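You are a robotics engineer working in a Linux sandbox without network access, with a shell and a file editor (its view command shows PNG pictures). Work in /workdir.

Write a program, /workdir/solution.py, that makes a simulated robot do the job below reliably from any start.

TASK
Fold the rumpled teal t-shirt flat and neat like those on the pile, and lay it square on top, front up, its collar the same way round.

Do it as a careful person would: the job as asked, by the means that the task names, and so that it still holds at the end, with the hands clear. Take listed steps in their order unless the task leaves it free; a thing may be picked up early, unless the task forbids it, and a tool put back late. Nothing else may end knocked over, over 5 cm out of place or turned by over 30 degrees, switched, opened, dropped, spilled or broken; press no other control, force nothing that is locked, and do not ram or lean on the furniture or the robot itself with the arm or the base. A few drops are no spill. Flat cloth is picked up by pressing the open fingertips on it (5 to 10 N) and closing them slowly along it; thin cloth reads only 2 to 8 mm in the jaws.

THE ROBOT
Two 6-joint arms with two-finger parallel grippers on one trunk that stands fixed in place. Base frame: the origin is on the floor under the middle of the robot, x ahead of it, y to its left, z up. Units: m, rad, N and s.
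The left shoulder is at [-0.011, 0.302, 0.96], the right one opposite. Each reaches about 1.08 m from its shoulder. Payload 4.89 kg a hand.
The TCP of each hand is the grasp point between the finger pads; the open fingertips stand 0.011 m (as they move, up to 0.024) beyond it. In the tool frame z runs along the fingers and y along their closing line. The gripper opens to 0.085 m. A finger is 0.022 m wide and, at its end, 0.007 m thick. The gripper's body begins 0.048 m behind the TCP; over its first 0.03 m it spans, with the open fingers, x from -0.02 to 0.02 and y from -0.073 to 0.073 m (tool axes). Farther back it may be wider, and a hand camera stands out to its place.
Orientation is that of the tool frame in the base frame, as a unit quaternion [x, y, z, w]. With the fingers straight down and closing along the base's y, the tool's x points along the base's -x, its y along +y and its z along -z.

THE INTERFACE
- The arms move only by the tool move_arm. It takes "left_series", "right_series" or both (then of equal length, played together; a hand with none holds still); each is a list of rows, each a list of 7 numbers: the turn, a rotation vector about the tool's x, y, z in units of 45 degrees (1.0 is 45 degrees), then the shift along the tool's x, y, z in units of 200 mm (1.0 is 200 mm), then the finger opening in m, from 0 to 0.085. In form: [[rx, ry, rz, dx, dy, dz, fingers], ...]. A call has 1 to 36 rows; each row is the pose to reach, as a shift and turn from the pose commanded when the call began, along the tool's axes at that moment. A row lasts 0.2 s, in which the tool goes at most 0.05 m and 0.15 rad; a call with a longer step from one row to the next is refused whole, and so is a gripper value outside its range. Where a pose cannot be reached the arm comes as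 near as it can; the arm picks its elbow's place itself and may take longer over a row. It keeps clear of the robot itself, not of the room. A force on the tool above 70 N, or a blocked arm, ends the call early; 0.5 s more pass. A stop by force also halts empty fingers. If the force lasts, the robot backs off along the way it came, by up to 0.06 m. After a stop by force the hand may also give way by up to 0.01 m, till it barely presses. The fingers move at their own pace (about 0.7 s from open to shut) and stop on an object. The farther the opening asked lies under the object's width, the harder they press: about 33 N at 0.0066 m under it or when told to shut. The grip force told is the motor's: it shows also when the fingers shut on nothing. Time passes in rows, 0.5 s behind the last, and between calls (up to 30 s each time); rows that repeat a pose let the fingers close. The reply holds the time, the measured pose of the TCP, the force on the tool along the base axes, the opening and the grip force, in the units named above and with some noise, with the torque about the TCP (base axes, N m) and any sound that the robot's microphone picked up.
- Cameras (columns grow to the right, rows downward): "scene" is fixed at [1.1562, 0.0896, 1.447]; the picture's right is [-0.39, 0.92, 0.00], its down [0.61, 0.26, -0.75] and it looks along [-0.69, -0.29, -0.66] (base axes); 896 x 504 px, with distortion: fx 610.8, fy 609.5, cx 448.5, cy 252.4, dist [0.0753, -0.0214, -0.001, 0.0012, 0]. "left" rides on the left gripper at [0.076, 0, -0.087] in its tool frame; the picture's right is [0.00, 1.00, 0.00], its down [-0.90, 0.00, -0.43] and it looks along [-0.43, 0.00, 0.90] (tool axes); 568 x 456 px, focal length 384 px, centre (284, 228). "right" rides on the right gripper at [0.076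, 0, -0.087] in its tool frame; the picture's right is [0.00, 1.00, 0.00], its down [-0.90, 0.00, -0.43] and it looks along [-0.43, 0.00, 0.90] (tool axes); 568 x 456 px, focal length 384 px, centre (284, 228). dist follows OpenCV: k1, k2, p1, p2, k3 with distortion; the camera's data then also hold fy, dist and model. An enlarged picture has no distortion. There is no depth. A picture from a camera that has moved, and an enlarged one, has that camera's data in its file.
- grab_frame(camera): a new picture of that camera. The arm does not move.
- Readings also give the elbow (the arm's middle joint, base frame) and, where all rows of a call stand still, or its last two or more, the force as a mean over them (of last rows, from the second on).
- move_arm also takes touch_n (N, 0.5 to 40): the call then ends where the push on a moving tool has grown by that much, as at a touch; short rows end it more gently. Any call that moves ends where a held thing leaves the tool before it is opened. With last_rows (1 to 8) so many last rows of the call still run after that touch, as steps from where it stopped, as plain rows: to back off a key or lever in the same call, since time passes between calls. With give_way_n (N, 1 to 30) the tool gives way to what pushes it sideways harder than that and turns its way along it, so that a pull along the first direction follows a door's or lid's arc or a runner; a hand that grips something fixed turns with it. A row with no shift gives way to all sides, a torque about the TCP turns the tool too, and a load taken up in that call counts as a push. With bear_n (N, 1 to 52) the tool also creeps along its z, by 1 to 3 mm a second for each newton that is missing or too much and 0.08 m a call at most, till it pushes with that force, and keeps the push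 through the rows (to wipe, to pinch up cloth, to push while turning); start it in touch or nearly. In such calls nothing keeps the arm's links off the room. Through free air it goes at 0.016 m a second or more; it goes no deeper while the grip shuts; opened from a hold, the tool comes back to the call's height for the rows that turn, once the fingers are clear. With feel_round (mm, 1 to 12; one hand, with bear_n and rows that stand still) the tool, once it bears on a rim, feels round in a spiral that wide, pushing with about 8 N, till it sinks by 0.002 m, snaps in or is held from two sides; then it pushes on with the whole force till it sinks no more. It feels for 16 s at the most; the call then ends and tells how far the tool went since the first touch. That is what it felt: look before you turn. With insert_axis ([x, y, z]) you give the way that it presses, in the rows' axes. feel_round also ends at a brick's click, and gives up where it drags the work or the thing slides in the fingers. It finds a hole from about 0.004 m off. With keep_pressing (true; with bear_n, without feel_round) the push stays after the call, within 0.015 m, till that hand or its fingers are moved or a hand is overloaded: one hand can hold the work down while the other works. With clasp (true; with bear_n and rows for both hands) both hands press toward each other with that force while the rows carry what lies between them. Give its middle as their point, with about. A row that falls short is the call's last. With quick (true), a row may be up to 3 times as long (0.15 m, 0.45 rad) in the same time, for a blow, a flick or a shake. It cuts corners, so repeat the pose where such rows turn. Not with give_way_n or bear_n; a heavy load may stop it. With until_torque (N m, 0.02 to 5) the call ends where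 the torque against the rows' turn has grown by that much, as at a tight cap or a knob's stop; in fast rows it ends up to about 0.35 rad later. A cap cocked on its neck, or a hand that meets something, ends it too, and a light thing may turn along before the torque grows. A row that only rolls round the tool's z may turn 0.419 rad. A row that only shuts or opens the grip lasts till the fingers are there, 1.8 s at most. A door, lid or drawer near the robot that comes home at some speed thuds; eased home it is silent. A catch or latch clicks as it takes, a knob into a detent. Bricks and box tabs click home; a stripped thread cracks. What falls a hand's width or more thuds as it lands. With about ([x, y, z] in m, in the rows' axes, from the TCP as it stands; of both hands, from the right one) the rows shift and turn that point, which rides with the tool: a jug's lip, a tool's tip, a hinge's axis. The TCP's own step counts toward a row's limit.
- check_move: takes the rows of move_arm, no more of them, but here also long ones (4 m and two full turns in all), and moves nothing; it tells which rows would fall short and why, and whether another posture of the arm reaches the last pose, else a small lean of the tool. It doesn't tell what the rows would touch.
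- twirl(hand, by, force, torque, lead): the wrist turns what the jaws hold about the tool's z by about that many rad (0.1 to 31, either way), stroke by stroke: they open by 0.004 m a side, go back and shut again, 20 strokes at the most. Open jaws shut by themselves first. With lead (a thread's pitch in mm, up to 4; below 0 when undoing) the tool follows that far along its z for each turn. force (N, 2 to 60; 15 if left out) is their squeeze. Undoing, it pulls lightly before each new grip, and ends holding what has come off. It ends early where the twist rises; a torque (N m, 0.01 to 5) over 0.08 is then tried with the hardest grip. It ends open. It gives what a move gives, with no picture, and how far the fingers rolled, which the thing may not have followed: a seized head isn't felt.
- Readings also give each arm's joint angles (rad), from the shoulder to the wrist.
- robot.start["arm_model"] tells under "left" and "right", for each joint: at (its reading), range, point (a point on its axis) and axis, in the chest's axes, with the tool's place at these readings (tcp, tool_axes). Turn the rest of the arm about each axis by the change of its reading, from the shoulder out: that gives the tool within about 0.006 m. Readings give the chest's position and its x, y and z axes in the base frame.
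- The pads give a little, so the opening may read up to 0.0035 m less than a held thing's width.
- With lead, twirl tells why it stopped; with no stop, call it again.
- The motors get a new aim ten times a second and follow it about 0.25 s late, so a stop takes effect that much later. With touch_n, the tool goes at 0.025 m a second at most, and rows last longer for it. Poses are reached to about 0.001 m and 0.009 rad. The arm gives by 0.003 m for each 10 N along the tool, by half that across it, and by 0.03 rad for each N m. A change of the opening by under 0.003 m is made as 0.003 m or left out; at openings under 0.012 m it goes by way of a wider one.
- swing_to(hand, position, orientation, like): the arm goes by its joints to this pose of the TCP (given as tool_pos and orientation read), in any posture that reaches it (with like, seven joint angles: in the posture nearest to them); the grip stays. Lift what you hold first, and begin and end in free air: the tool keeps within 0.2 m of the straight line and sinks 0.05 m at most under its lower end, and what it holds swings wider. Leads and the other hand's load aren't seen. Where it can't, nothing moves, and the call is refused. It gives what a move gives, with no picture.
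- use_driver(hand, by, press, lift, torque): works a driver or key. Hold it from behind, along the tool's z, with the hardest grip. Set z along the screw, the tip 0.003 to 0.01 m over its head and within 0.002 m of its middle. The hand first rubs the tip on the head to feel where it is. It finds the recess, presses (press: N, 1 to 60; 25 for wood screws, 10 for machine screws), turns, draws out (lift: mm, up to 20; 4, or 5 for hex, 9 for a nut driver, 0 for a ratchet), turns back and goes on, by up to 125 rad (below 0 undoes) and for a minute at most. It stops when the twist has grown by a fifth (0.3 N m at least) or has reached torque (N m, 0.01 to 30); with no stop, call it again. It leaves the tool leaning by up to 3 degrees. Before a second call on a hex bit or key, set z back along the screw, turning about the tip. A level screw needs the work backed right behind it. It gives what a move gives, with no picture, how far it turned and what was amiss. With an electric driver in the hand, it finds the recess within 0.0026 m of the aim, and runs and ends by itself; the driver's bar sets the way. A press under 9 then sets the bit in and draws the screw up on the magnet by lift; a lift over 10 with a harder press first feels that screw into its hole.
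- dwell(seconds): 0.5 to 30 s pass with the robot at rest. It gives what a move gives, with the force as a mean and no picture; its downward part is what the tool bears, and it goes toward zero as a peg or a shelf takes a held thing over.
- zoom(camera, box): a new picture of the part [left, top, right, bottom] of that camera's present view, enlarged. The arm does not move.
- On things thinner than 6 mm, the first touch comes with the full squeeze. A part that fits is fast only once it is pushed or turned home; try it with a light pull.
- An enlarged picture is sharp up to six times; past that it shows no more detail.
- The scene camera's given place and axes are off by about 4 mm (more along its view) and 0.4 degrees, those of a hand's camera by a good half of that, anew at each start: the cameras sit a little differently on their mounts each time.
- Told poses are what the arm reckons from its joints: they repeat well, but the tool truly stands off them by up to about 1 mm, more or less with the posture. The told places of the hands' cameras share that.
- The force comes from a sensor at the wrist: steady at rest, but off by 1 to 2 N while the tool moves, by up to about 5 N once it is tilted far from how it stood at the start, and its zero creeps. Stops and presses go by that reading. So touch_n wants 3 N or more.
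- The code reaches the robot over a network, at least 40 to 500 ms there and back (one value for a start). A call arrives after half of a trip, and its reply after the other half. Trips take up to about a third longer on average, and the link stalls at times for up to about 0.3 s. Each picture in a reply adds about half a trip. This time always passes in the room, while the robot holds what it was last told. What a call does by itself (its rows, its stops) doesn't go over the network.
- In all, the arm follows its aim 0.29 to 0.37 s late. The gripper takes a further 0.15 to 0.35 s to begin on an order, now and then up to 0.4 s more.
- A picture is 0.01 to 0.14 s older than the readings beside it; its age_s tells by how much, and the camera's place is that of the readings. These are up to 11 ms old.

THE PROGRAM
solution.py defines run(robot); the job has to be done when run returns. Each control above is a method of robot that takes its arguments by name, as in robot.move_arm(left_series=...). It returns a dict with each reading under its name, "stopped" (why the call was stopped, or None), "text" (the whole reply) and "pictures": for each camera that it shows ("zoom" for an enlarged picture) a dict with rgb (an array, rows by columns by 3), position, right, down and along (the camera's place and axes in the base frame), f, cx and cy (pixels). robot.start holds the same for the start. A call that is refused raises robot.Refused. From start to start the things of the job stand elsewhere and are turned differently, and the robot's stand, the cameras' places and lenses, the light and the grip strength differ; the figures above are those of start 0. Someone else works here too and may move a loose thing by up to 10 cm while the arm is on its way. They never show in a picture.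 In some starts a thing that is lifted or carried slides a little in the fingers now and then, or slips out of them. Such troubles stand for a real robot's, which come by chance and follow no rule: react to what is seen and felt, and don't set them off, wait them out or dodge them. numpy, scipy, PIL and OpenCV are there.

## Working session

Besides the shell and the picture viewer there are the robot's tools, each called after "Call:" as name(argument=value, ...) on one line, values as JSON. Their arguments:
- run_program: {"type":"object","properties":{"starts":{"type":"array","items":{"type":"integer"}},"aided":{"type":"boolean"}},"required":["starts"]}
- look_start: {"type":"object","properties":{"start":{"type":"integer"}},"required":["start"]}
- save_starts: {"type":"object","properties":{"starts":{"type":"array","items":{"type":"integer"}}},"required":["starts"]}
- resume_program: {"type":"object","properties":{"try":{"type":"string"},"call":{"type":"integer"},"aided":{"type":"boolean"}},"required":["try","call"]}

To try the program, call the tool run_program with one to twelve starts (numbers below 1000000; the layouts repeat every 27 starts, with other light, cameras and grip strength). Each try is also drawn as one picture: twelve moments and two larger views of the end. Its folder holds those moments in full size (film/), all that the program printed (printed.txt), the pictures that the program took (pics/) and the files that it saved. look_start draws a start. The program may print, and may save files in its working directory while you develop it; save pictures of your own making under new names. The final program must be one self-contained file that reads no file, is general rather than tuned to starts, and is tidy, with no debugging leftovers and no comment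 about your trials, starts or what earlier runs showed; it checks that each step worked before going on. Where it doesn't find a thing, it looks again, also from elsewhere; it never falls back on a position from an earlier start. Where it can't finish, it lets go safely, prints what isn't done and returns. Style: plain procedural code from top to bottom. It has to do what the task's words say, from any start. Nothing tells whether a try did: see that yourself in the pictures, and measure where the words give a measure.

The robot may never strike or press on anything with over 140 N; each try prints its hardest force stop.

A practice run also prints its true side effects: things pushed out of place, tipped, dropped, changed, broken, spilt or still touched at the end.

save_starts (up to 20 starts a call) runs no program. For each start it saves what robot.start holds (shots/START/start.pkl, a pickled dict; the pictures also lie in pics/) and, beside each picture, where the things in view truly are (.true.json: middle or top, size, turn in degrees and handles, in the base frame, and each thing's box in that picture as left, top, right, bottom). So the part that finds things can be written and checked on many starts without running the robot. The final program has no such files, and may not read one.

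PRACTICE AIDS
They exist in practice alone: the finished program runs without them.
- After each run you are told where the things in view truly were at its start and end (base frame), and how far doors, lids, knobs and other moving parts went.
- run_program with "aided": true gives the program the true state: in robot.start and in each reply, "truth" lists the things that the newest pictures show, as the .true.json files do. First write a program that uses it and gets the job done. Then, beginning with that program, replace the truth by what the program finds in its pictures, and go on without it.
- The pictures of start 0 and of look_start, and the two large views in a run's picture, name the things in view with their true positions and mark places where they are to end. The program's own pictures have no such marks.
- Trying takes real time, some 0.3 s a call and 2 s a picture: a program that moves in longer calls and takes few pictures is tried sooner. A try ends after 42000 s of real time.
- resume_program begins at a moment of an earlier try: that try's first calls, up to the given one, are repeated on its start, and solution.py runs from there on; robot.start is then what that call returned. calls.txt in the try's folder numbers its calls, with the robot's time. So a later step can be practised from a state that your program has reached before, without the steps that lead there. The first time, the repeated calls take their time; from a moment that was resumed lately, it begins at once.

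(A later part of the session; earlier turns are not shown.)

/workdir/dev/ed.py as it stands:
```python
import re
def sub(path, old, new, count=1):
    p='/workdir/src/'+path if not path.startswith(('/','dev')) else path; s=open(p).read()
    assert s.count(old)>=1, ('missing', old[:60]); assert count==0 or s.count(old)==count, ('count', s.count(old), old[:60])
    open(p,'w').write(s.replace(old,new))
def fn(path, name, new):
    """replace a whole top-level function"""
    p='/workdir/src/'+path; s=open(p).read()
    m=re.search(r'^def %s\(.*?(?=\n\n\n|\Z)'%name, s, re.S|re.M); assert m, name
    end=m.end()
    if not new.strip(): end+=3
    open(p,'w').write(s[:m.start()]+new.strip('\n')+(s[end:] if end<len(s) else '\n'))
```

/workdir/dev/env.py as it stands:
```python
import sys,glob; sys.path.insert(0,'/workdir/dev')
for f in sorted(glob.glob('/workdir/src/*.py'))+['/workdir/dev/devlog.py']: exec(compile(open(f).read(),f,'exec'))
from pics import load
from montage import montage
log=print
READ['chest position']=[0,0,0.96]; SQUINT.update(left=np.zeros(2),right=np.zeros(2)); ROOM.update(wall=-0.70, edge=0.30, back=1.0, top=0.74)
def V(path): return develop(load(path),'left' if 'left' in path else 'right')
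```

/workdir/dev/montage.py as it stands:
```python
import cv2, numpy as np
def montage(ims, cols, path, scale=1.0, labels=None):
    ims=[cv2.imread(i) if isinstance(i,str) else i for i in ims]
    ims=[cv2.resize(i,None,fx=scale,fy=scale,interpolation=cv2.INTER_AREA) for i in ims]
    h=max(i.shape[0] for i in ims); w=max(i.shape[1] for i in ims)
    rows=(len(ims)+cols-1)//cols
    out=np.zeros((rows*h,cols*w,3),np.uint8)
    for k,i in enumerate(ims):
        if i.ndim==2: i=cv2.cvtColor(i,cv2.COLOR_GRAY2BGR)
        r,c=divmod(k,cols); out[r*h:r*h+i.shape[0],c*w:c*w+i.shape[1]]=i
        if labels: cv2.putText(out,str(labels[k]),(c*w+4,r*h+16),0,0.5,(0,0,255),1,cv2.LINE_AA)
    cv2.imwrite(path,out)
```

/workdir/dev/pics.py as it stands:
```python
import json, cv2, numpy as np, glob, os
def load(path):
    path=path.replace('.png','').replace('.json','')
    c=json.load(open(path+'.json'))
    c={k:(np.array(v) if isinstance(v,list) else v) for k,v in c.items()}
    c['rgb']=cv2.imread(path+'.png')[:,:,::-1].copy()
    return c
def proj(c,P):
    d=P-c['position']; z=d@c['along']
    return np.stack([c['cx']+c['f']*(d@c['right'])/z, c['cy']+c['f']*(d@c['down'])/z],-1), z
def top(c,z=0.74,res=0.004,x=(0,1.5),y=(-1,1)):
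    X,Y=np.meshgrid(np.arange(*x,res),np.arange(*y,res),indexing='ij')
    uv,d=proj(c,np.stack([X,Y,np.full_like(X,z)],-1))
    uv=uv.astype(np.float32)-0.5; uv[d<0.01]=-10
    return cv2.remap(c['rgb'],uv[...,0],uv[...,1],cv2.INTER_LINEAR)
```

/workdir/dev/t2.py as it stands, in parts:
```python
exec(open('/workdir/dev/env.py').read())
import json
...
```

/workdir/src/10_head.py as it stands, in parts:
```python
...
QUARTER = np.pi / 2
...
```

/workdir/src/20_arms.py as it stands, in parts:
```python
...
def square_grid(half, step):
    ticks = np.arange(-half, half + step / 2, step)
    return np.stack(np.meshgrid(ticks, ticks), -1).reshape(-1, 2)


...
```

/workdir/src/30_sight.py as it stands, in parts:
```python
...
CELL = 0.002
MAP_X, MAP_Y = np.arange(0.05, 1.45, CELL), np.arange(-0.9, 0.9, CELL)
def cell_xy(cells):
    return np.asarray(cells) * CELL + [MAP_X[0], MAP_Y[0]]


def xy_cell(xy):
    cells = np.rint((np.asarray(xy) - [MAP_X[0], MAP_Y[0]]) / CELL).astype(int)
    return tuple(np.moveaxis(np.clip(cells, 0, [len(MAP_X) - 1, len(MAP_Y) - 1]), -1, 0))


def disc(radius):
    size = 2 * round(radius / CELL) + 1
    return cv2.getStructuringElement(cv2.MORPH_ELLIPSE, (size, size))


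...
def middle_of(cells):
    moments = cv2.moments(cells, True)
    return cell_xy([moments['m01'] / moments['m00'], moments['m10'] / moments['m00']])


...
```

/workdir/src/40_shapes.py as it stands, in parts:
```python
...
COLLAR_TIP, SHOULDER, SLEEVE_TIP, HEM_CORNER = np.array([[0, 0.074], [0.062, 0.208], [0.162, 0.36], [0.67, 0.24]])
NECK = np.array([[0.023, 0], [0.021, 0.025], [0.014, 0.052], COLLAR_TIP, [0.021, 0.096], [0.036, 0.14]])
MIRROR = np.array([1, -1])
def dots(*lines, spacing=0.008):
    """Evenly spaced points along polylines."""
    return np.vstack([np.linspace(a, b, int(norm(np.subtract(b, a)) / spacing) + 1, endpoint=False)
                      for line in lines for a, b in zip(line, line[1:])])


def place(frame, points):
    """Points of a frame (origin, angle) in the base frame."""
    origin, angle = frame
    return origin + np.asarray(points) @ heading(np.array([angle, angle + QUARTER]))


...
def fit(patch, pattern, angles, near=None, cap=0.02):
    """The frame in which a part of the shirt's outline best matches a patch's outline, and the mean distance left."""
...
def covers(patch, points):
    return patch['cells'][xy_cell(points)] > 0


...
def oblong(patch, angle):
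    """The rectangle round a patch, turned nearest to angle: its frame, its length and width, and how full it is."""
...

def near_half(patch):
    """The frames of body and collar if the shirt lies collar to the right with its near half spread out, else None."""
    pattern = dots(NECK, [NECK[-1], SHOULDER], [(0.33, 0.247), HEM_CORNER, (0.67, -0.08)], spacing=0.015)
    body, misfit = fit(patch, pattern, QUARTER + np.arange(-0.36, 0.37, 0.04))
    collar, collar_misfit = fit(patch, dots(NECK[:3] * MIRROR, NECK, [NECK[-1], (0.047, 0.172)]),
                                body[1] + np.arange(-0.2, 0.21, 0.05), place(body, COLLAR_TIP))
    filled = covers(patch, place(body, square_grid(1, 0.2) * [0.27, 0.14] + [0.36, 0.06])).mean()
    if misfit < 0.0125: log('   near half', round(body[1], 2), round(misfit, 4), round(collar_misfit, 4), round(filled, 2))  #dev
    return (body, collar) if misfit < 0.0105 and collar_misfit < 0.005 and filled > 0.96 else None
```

View /workdir/view/a.png

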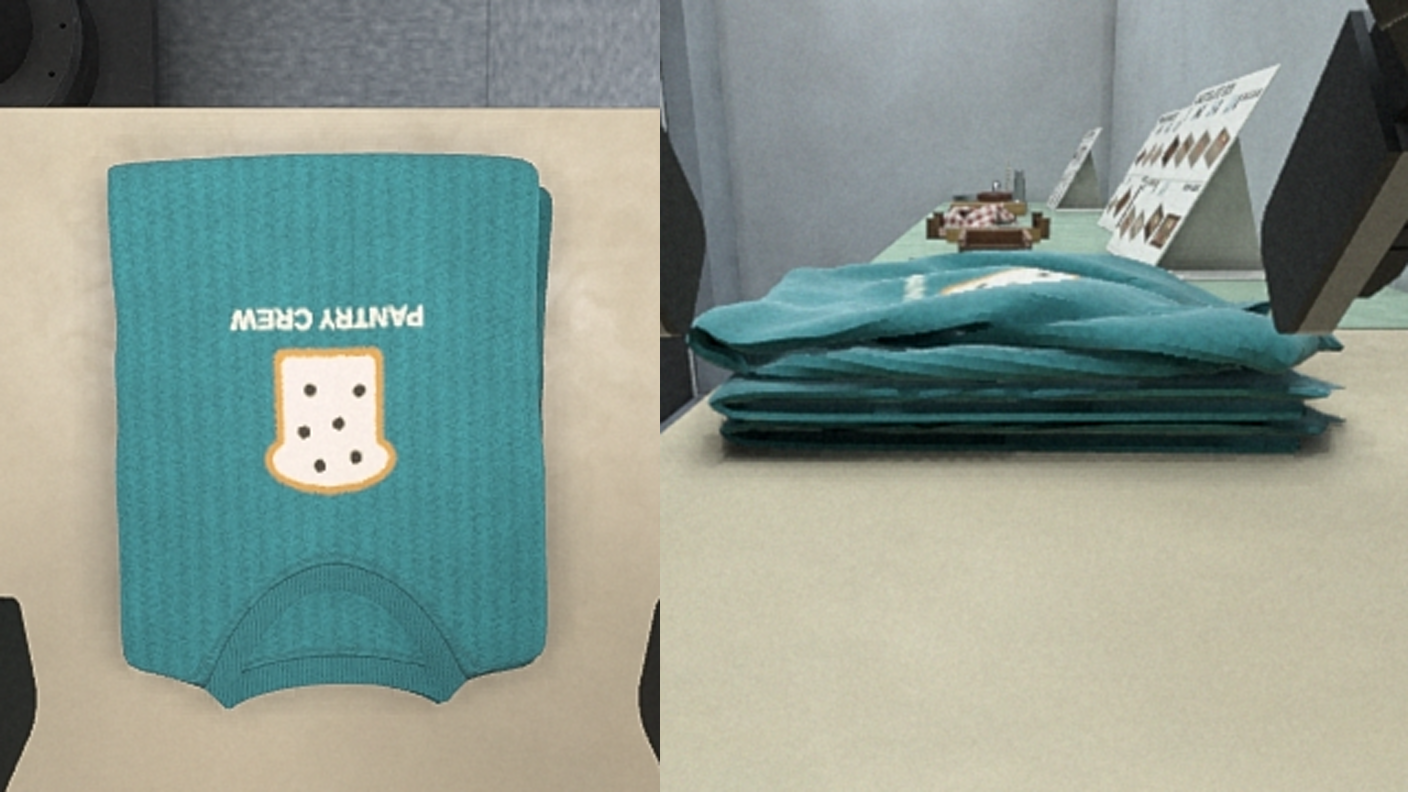

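```bash
cd /workdir && cat > dev/mapset.py <<'E'
exec(open('/workdir/dev/env.py').read())
def patch_of(f):
    a=cv2.imread(f)[...,::-1].astype(np.float32)
    red=(a[...,0]>a[...,1]+25)&(a[...,0]>a[...,2]+25)&(a[...,1]<130)
    ex=a[...,1]-a[...,0]; teal=((ex>0.19*(a[...,1]+a[...,0]))&(ex>8))
    m=np.zeros((len(MAP_X),len(MAP_Y)),np.uint8); t=cv2.morphologyEx((teal|red).astype(np.uint8),cv2.MORPH_CLOSE,disc(0.004)); m[100:100+t.shape[0],140:140+t.shape[1]]=t
    cs=[c for c in cv2.findContours(m,cv2.RETR_EXTERNAL,cv2.CHAIN_APPROX_NONE)[0] if c[:,0,0].min()<480 and cv2.contourArea(c)>5000]
    if not cs: return None
    c=max(cs,key=cv2.contourArea); cells=cv2.drawContours(np.zeros_like(m),[c],0,1,-1)
    return {'cells':cells,'area':cv2.contourArea(c)*CELL**2,'outline':cell_xy(c[:,0,::-1]),'middle':middle_of(cells),'print':cv2.morphologyEx(cells&~m,cv2.MORPH_OPEN,disc(0.006)),'cut':0}
E
cat > /tmp/t.py <<'E'
exec(open('/workdir/dev/mapset.py').read())
log=lambda *a:None
A=np.arange(-np.pi,np.pi,0.1)
for f in sorted(glob.glob('runs/*/map0[345].jpg')):
    p=patch_of(f)
    if p is None or not 0.17<p['area']<0.25 or near_half(p): continue
    out=[]
    for pat in dots(NECK*MIRROR,NECK), dots(NECK[:4]*MIRROR,NECK,[NECK[-1],SHOULDER]), dots(NECK[:4]*MIRROR,NECK,[NECK[-1],SHOULDER,SLEEVE_TIP]):
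        c,m=fit(p,pat,A); out.append(f'{c[0]} {c[1]:.2f} {m:.4f}')
    print(f[5:-4], round(p['area'],3), *out, sep=' | ')
E
python3 /tmp/t.py
```

```text
025_start2/map04 | 0.234 | [ 0.477 -0.367] 0.68 0.0021 | [ 0.475 -0.369] 0.65 0.0014 | [ 0.585 -0.468] 0.97 0.0041
025_start3/map04 | 0.219 | [ 0.498 -0.306] 0.71 0.0032 | [ 0.499 -0.313] 0.68 0.0012 | [ 0.499 -0.313] 0.70 0.0022
025_start3/map05 | 0.25 | [0.755 0.217] 1.31 0.0039 | [0.879 0.23 ] 1.76 0.0052 | [ 0.872 -0.371] 1.81 0.0039
025_start4/map04 | 0.223 | [ 0.481 -0.386] 0.72 0.0014 | [ 0.481 -0.386] 0.72 0.0012 | [ 0.484 -0.389] 0.73 0.0014
025_start6/map04 | 0.233 | [ 0.477 -0.331] 0.70 0.0015 | [ 0.477 -0.331] 0.68 0.0013 | [ 0.475 -0.327] 0.68 0.0014
028_start0/map04 | 0.223 | [ 0.414 -0.383] 0.77 0.0014 | [ 0.413 -0.382] 0.76 0.0011 | [ 0.413 -0.382] 0.76 0.0019
028_start10/map04 | 0.221 | [ 0.468 -0.338] 0.75 0.0015 | [ 0.47  -0.341] 0.73 0.0012 | [ 0.468 -0.337] 0.73 0.0015
028_start3/map04 | 0.213 | [ 0.481 -0.312] 0.80 0.0013 | [ 0.485 -0.316] 0.80 0.0011 | [ 0.483 -0.312] 0.80 0.0013
028_start7/map04 | 0.219 | [ 0.515 -0.365] 0.65 0.0037 | [ 0.516 -0.372] 0.63 0.0012 | [ 0.516 -0.372] 0.63 0.0016
028_start9/map04 | 0.21 | [ 0.474 -0.38 ] 0.78 0.0013 | [ 0.474 -0.38 ] 0.78 0.0014 | [ 0.471 -0.38 ] 0.76 0.0016
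029_start1/map04 | 0.228 | [ 0.416 -0.372] 0.71 0.0025 | [ 0.419 -0.375] 0.68 0.0011 | [ 0.419 -0.377] 0.70 0.0016
029_start10/map04 | 0.234 | [ 0.484 -0.354] 0.71 0.0026 | [ 0.486 -0.36 ] 0.71 0.0013 | [ 0.488 -0.359] 0.73 0.0020
029_start11/map04 | 0.233 | [ 0.481 -0.351] 0.70 0.0032 | [ 0.596 -0.446] 1.03 0.0040 | [ 0.483 -0.356] 0.72 0.0025
029_start3/map04 | 0.231 | [ 0.477 -0.314] 0.76 0.0017 | [ 0.476 -0.315] 0.73 0.0011 | [ 0.476 -0.314] 0.75 0.0015
029_start7/map04 | 0.227 | [ 0.519 -0.375] 0.65 0.0037 | [ 0.629 -0.467] 1.01 0.0037 | [ 0.625 -0.471] 0.96 0.0041
029_start9/map04 | 0.227 | [ 0.482 -0.382] 0.71 0.0033 | [ 0.481 -0.389] 0.66 0.0017 | [ 0.483 -0.388] 0.72 0.0038
030_start11/map04 | 0.236 | [ 0.444 -0.346] 0.71 0.0018 | [ 0.443 -0.349] 0.70 0.0014 | [ 0.443 -0.349] 0.68 0.0017
030_start3/map04 | 0.217 | [ 0.483 -0.316] 0.80 0.0012 | [ 0.485 -0.32 ] 0.80 0.0009 | [ 0.483 -0.316] 0.80 0.0011
030_start9/map04 | 0.227 | [ 0.492 -0.396] 0.78 0.0014 | [ 0.492 -0.399] 0.77 0.0010 | [ 0.492 -0.399] 0.77 0.0013
034_start0/map04 | 0.218 | [ 0.43 -0.39] 0.78 0.0013 | [ 0.43 -0.39] 0.78 0.0012 | [ 0.43 -0.39] 0.78 0.0014
034_start10/map04 | 0.233 | [ 0.474 -0.371] 0.73 0.0021 | [ 0.472 -0.372] 0.71 0.0011 | [ 0.472 -0.372] 0.71 0.0015
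034_start2/map04 | 0.232 | [ 0.485 -0.394] 0.76 0.0014 | [ 0.484 -0.394] 0.75 0.0010 | [ 0.484 -0.396] 0.75 0.0011
034_start4/map04 | 0.237 | [ 0.479 -0.392] 0.72 0.0014 | [ 0.479 -0.392] 0.72 0.0011 | [ 0.48  -0.393] 0.73 0.0014
034_start7/map04 | 0.225 | [ 0.586 -0.428] 0.78 0.0030 | [ 0.588 -0.433] 0.73 0.0016 | [ 0.588 -0.43 ] 0.78 0.0028
034_start9/map04 | 0.231 | [ 0.476 -0.394] 0.71 0.0027 | [ 0.478 -0.397] 0.73 0.0013 | [ 0.478 -0.396] 0.75 0.0015
035_start0/map04 | 0.22 | [ 0.425 -0.396] 0.80 0.0014 | [ 0.427 -0.398] 0.80 0.0011 | [ 0.427 -0.398] 0.80 0.0020
035_start10/map04 | 0.228 | [ 0.474 -0.362] 0.71 0.0020 | [ 0.476 -0.368] 0.71 0.0014 | [ 0.477 -0.368] 0.72 0.0015
035_start2/map04 | 0.236 | [ 0.484 -0.388] 0.71 0.0024 | [ 0.484 -0.39 ] 0.71 0.0013 | [ 0.486 -0.393] 0.73 0.0020
035_start4/map04 | 0.23 | [ 0.483 -0.379] 0.68 0.0012 | [ 0.483 -0.381] 0.68 0.0010 | [ 0.487 -0.384] 0.72 0.0019
035_start7/map04 | 0.222 | [ 0.596 -0.43 ] 0.78 0.0043 | [ 0.599 -0.438] 0.72 0.0020 | [ 0.602 -0.437] 0.77 0.0034
035_start9/map04 | 0.22 | [ 0.499 -0.406] 0.76 0.0030 | [ 0.498 -0.408] 0.71 0.0014 | [ 0.497 -0.409] 0.70 0.0015
```

```bash
cd /workdir && cp -r src /tmp/src_035 && python3 - <<'E'
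exec(open('dev/ed.py').read())
# ---- fit: refine several candidates
fn('40_shapes.py','fit','''
def fit(patch, pattern, angles, near=None):
    """The frame in which a part of the shirt's outline best matches a patch's outline, and the mean distance left."""
    rim = np.ones_like(patch['cells'])
    rim[xy_cell(patch['outline'])] = 0
    distance = np.minimum(cv2.distanceTransform(rim, cv2.DIST_L2, 5) * CELL, 0.02)
    tips = patch['outline'][::2]
    if near is not None:
        tips = tips[np.argsort(norm(tips - near, axis=1))[:24]]

    def best_at(angle, tips):
        origins = tips - place((0, angle), COLLAR_TIP)
        misfits = distance[xy_cell(origins[:, None] + place((0, angle), pattern))].mean(1)
        return (origins[np.argmin(misfits)], angle), misfits.min()

    rough = sorted((best_at(angle, tips) for angle in angles), key=lambda trial: trial[1])[:5]
    return min((best_at(frame[1] + turn, place(frame, COLLAR_TIP) + square_grid(0.008, 0.002))
                for frame, _ in rough for turn in np.linspace(-0.05, 0.05, 9)), key=lambda trial: trial[1])
''')
sub('40_shapes.py','''def near_half(patch):''','''def collars(patch):
    """Each collar that shows in the outline with a shoulder beside it: its frame and that shoulder's side (+1 or -1)."""
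    pattern = dots(NECK[:4] * MIRROR, NECK, [NECK[-1], SHOULDER])
    found = []
    for side in 1, -1:
        collar, misfit = fit(patch, pattern * [1, side], np.arange(-np.pi, np.pi, 0.08))
        log('   collar', side, collar[0], round(collar[1], 2), round(misfit, 4))  #dev
        if misfit < 0.0035 and covers(patch, place(collar, [(0.1, 0), (0.25, 0.1 * side)])).all():
            found.append((collar, side))
    return found


def near_half(patch):''')
E
cat > /tmp/t.py <<'E'
exec(open('/workdir/dev/mapset.py').read())
import time
for f in sorted(glob.glob('runs/*/map*.jpg')):
    p=patch_of(f)
    log=lambda *a:None
    if p is None or not 0.1<p['area']<0.25 or near_half(p) or oblong(p,QUARTER)[2]>0.8: continue
    out=[]
    log=lambda *a: out.append(' '.join(map(str,a[1:])))
    t=time.time(); c=collars(p)
    print(f[5:-4], round(p['area'],3), *out, [s for _,s in c], round(time.time()-t,2), sep=' | ')
E
python3 /tmp/t.py
```

```text
025_start2/map04 | 0.234 | 1 [ 0.478 -0.372] 0.67 0.0014 | -1 [ 0.475 -0.367] 0.72 0.0018 | [1, -1] | 0.13
025_start3/map04 | 0.219 | 1 [ 0.498 -0.314] 0.67 0.0013 | -1 [ 0.492 -0.304] 0.75 0.002 | [1, -1] | 0.11
025_start3/map05 | 0.25 | 1 [0.881 0.229] 1.77 0.0052 | -1 [ 0.438 -0.151] 2.32 0.0051 | [] | 0.12
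025_start4/map04 | 0.223 | 1 [ 0.481 -0.385] 0.72 0.0012 | -1 [ 0.479 -0.384] 0.75 0.0021 | [1, -1] | 0.12
025_start6/map04 | 0.233 | 1 [ 0.477 -0.329] 0.69 0.0012 | -1 [ 0.478 -0.333] 0.74 0.0018 | [1, -1] | 0.12
025_start7/map04 | 0.112 | 1 [ 0.72  -0.354] 0.33 0.0054 | -1 [ 0.929 -0.206] 2.91 0.004 | [] | 0.09
025_start7/map05 | 0.101 | 1 [ 0.558 -0.404] -0.53 0.0041 | -1 [0.624 0.188] 0.11 0.0048 | [] | 0.1
025_start7/map06 | 0.112 | 1 [0.648 0.283] -2.7 0.0072 | -1 [ 0.746 -0.188] 3.09 0.0029 | [] | 0.1
025_start7/map07 | 0.15 | 1 [ 0.722 -0.483] 0.19 0.0056 | -1 [ 0.891 -0.276] -0.21 0.0042 | [] | 0.11
025_start7/map08 | 0.13 | 1 [ 0.775 -0.05 ] -3.1 0.0011 | -1 [ 0.774 -0.05 ] -3.09 0.0011 | [1] | 0.1
025_start7/map09 | 0.103 | 1 [ 0.712 -0.093] -3.01 0.006 | -1 [0.675 0.002] -0.09 0.0048 | [] | 0.1
028_start0/map04 | 0.223 | 1 [ 0.413 -0.384] 0.75 0.0012 | -1 [ 0.412 -0.385] 0.82 0.0019 | [1, -1] | 0.12
028_start10/map04 | 0.221 | 1 [ 0.47  -0.341] 0.74 0.0012 | -1 [ 0.468 -0.339] 0.78 0.0015 | [1, -1] | 0.13
028_start3/map04 | 0.213 | 1 [ 0.483 -0.314] 0.79 0.001 | -1 [ 0.483 -0.312] 0.83 0.0019 | [1, -1] | 0.12
028_start3/map06 | 0.248 | 1 [ 0.746 -0.396] 1.63 0.0009 | -1 [ 0.452 -0.302] 0.9 0.0045 | [1] | 0.13
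028_start7/map04 | 0.219 | 1 [ 0.516 -0.372] 0.63 0.0012 | -1 [ 0.516 -0.366] 0.71 0.0029 | [1, -1] | 0.11
028_start9/map04 | 0.21 | 1 [ 0.471 -0.377] 0.77 0.0013 | -1 [ 0.474 -0.381] 0.82 0.0021 | [1, -1] | 0.12
029_start1/map04 | 0.228 | 1 [ 0.419 -0.375] 0.69 0.0011 | -1 [ 0.414 -0.372] 0.75 0.0026 | [1, -1] | 0.12
029_start10/map04 | 0.234 | 1 [ 0.486 -0.358] 0.71 0.0014 | -1 [ 0.48  -0.352] 0.75 0.0023 | [1, -1] | 0.12
029_start11/map04 | 0.233 | 1 [ 0.479 -0.353] 0.69 0.0022 | -1 [ 0.476 -0.349] 0.74 0.0022 | [1, -1] | 0.12
029_start3/map04 | 0.231 | 1 [ 0.476 -0.315] 0.74 0.0011 | -1 [ 0.473 -0.312] 0.79 0.0018 | [1, -1] | 0.13
029_start7/map04 | 0.227 | 1 [ 0.52  -0.378] 0.63 0.0015 | -1 [ 0.528 -0.381] 0.74 0.0039 | [1] | 0.12
029_start9/map04 | 0.227 | 1 [ 0.481 -0.388] 0.66 0.0017 | -1 [ 0.476 -0.378] 0.75 0.0033 | [1, -1] | 0.12
030_start11/map04 | 0.236 | 1 [ 0.443 -0.349] 0.69 0.0015 | -1 [ 0.44  -0.344] 0.75 0.0019 | [1, -1] | 0.13
030_start3/map04 | 0.217 | 1 [ 0.483 -0.318] 0.79 0.001 | -1 [ 0.482 -0.315] 0.82 0.0012 | [1, -1] | 0.12
030_start9/map04 | 0.227 | 1 [ 0.494 -0.401] 0.78 0.0009 | -1 [ 0.488 -0.395] 0.82 0.0015 | [1, -1] | 0.12
034_start0/map04 | 0.218 | 1 [ 0.43  -0.391] 0.78 0.0012 | -1 [ 0.43  -0.393] 0.82 0.0015 | [1, -1] | 0.12
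034_start10/map04 | 0.233 | 1 [ 0.472 -0.373] 0.7 0.0012 | -1 [ 0.467 -0.369] 0.77 0.0014 | [1, -1] | 0.12
034_start2/map04 | 0.232 | 1 [ 0.482 -0.393] 0.74 0.001 | -1 [ 0.481 -0.392] 0.79 0.0021 | [1, -1] | 0.12
034_start4/map04 | 0.237 | 1 [ 0.481 -0.393] 0.73 0.001 | -1 [ 0.477 -0.391] 0.77 0.0019 | [1, -1] | 0.12
034_start7/map04 | 0.225 | 1 [ 0.588 -0.435] 0.74 0.0015 | -1 [ 0.585 -0.43 ] 0.83 0.0019 | [1, -1] | 0.11
034_start9/map04 | 0.231 | 1 [ 0.478 -0.397] 0.74 0.0013 | -1 [ 0.477 -0.397] 0.8 0.002 | [1, -1] | 0.12
035_start0/map04 | 0.22 | 1 [ 0.427 -0.4  ] 0.79 0.0011 | -1 [ 0.427 -0.398] 0.83 0.0017 | [1, -1] | 0.13
035_start10/map04 | 0.228 | 1 [ 0.476 -0.368] 0.71 0.0012 | -1 [ 0.474 -0.367] 0.78 0.002 | [1, -1] | 0.13
035_start2/map04 | 0.236 | 1 [ 0.486 -0.392] 0.71 0.0014 | -1 [ 0.484 -0.391] 0.78 0.0022 | [1, -1] | 0.13
035_start4/map04 | 0.23 | 1 [ 0.483 -0.381] 0.69 0.001 | -1 [ 0.483 -0.381] 0.72 0.0018 | [1, -1] | 0.13
035_start7/map04 | 0.222 | 1 [ 0.599 -0.437] 0.72 0.002 | -1 [ 0.596 -0.431] 0.82 0.0026 | [1, -1] | 0.13
035_start9/map04 | 0.22 | 1 [ 0.5   -0.412] 0.71 0.0014 | -1 [ 0.499 -0.406] 0.83 0.0023 | [1, -1] | 0.12
```

```bash
cd /workdir && python3 - <<'E'
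import sys,glob; sys.path.insert(0,'dev')
from montage import *
fs=sorted(glob.glob('runs/025_start7/map*.jpg'))[2:]+['runs/025_start3/map05.jpg','runs/028_start3/map05.jpg','runs/028_start3/map06.jpg']
ims=[]
for f in fs:
    a=cv2.imread(f); b=np.zeros((350,650,3),np.uint8); b[:a.shape[0],:a.shape[1]]=a[:350,:650]; ims.append(b)
montage(ims,3,'view/a.png',0.85,[f[5:] for f in fs])
E
grep truth runs/025_start7/log.txt | tail -7 | cut -c1-220
```

```text
[   24   21.1] truth right [[0.284, -0.215, 0.745], [0.43, -0.27, 0.747], [0.273, -0.34, 0.742], [0.352, -0.183, 0.741]] [0.516, -0.357, 0.746] 0.14 0.905
[  330   43.6] truth right [[0.757, 0.199, 0.756], [0.73, -0.08, 0.771], [0.739, -0.5, 0.749], [0.712, 0.152, 0.741]] [0.597, -0.17, 0.742] 0.33 0.797
[  700   64.9] truth right [[0.423, -0.443, 0.742], [0.582, -0.264, 0.766], [0.513, 0.234, 0.754], [0.493, -0.289, 0.741]] [0.477, 0.048, 0.742] 0.31 0.796
[ 1033   85.3] truth right [[0.504, 0.256, 0.769], [0.516, -0.143, 0.761], [0.385, -0.331, 0.748], [0.478, -0.245, 0.77]] [0.611, -0.38, 0.766] 0.34 0.792
[ 1328  104.6] truth right [[0.769, 0.242, 0.771], [0.446, -0.003, 0.742], [0.655, -0.495, 0.75], [0.797, -0.274, 0.754]] [0.601, -0.4, 0.742] 0.44 0.8
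[ 1554  124.6] truth right [[0.476, -0.271, 0.741], [0.472, -0.284, 0.793], [0.476, 0.228, 0.757], [0.541, -0.384, 0.742]] [0.642, -0.045, 0.742] 0.4 0.794
[ 1821  145.1] truth right [[0.443, -0.247, 0.752], [0.368, -0.331, 0.741], [0.515, -0.342, 0.753], [0.54, 0.239, 0.758]] [0.558, -0.095, 0.744] 0.32 0.798
```

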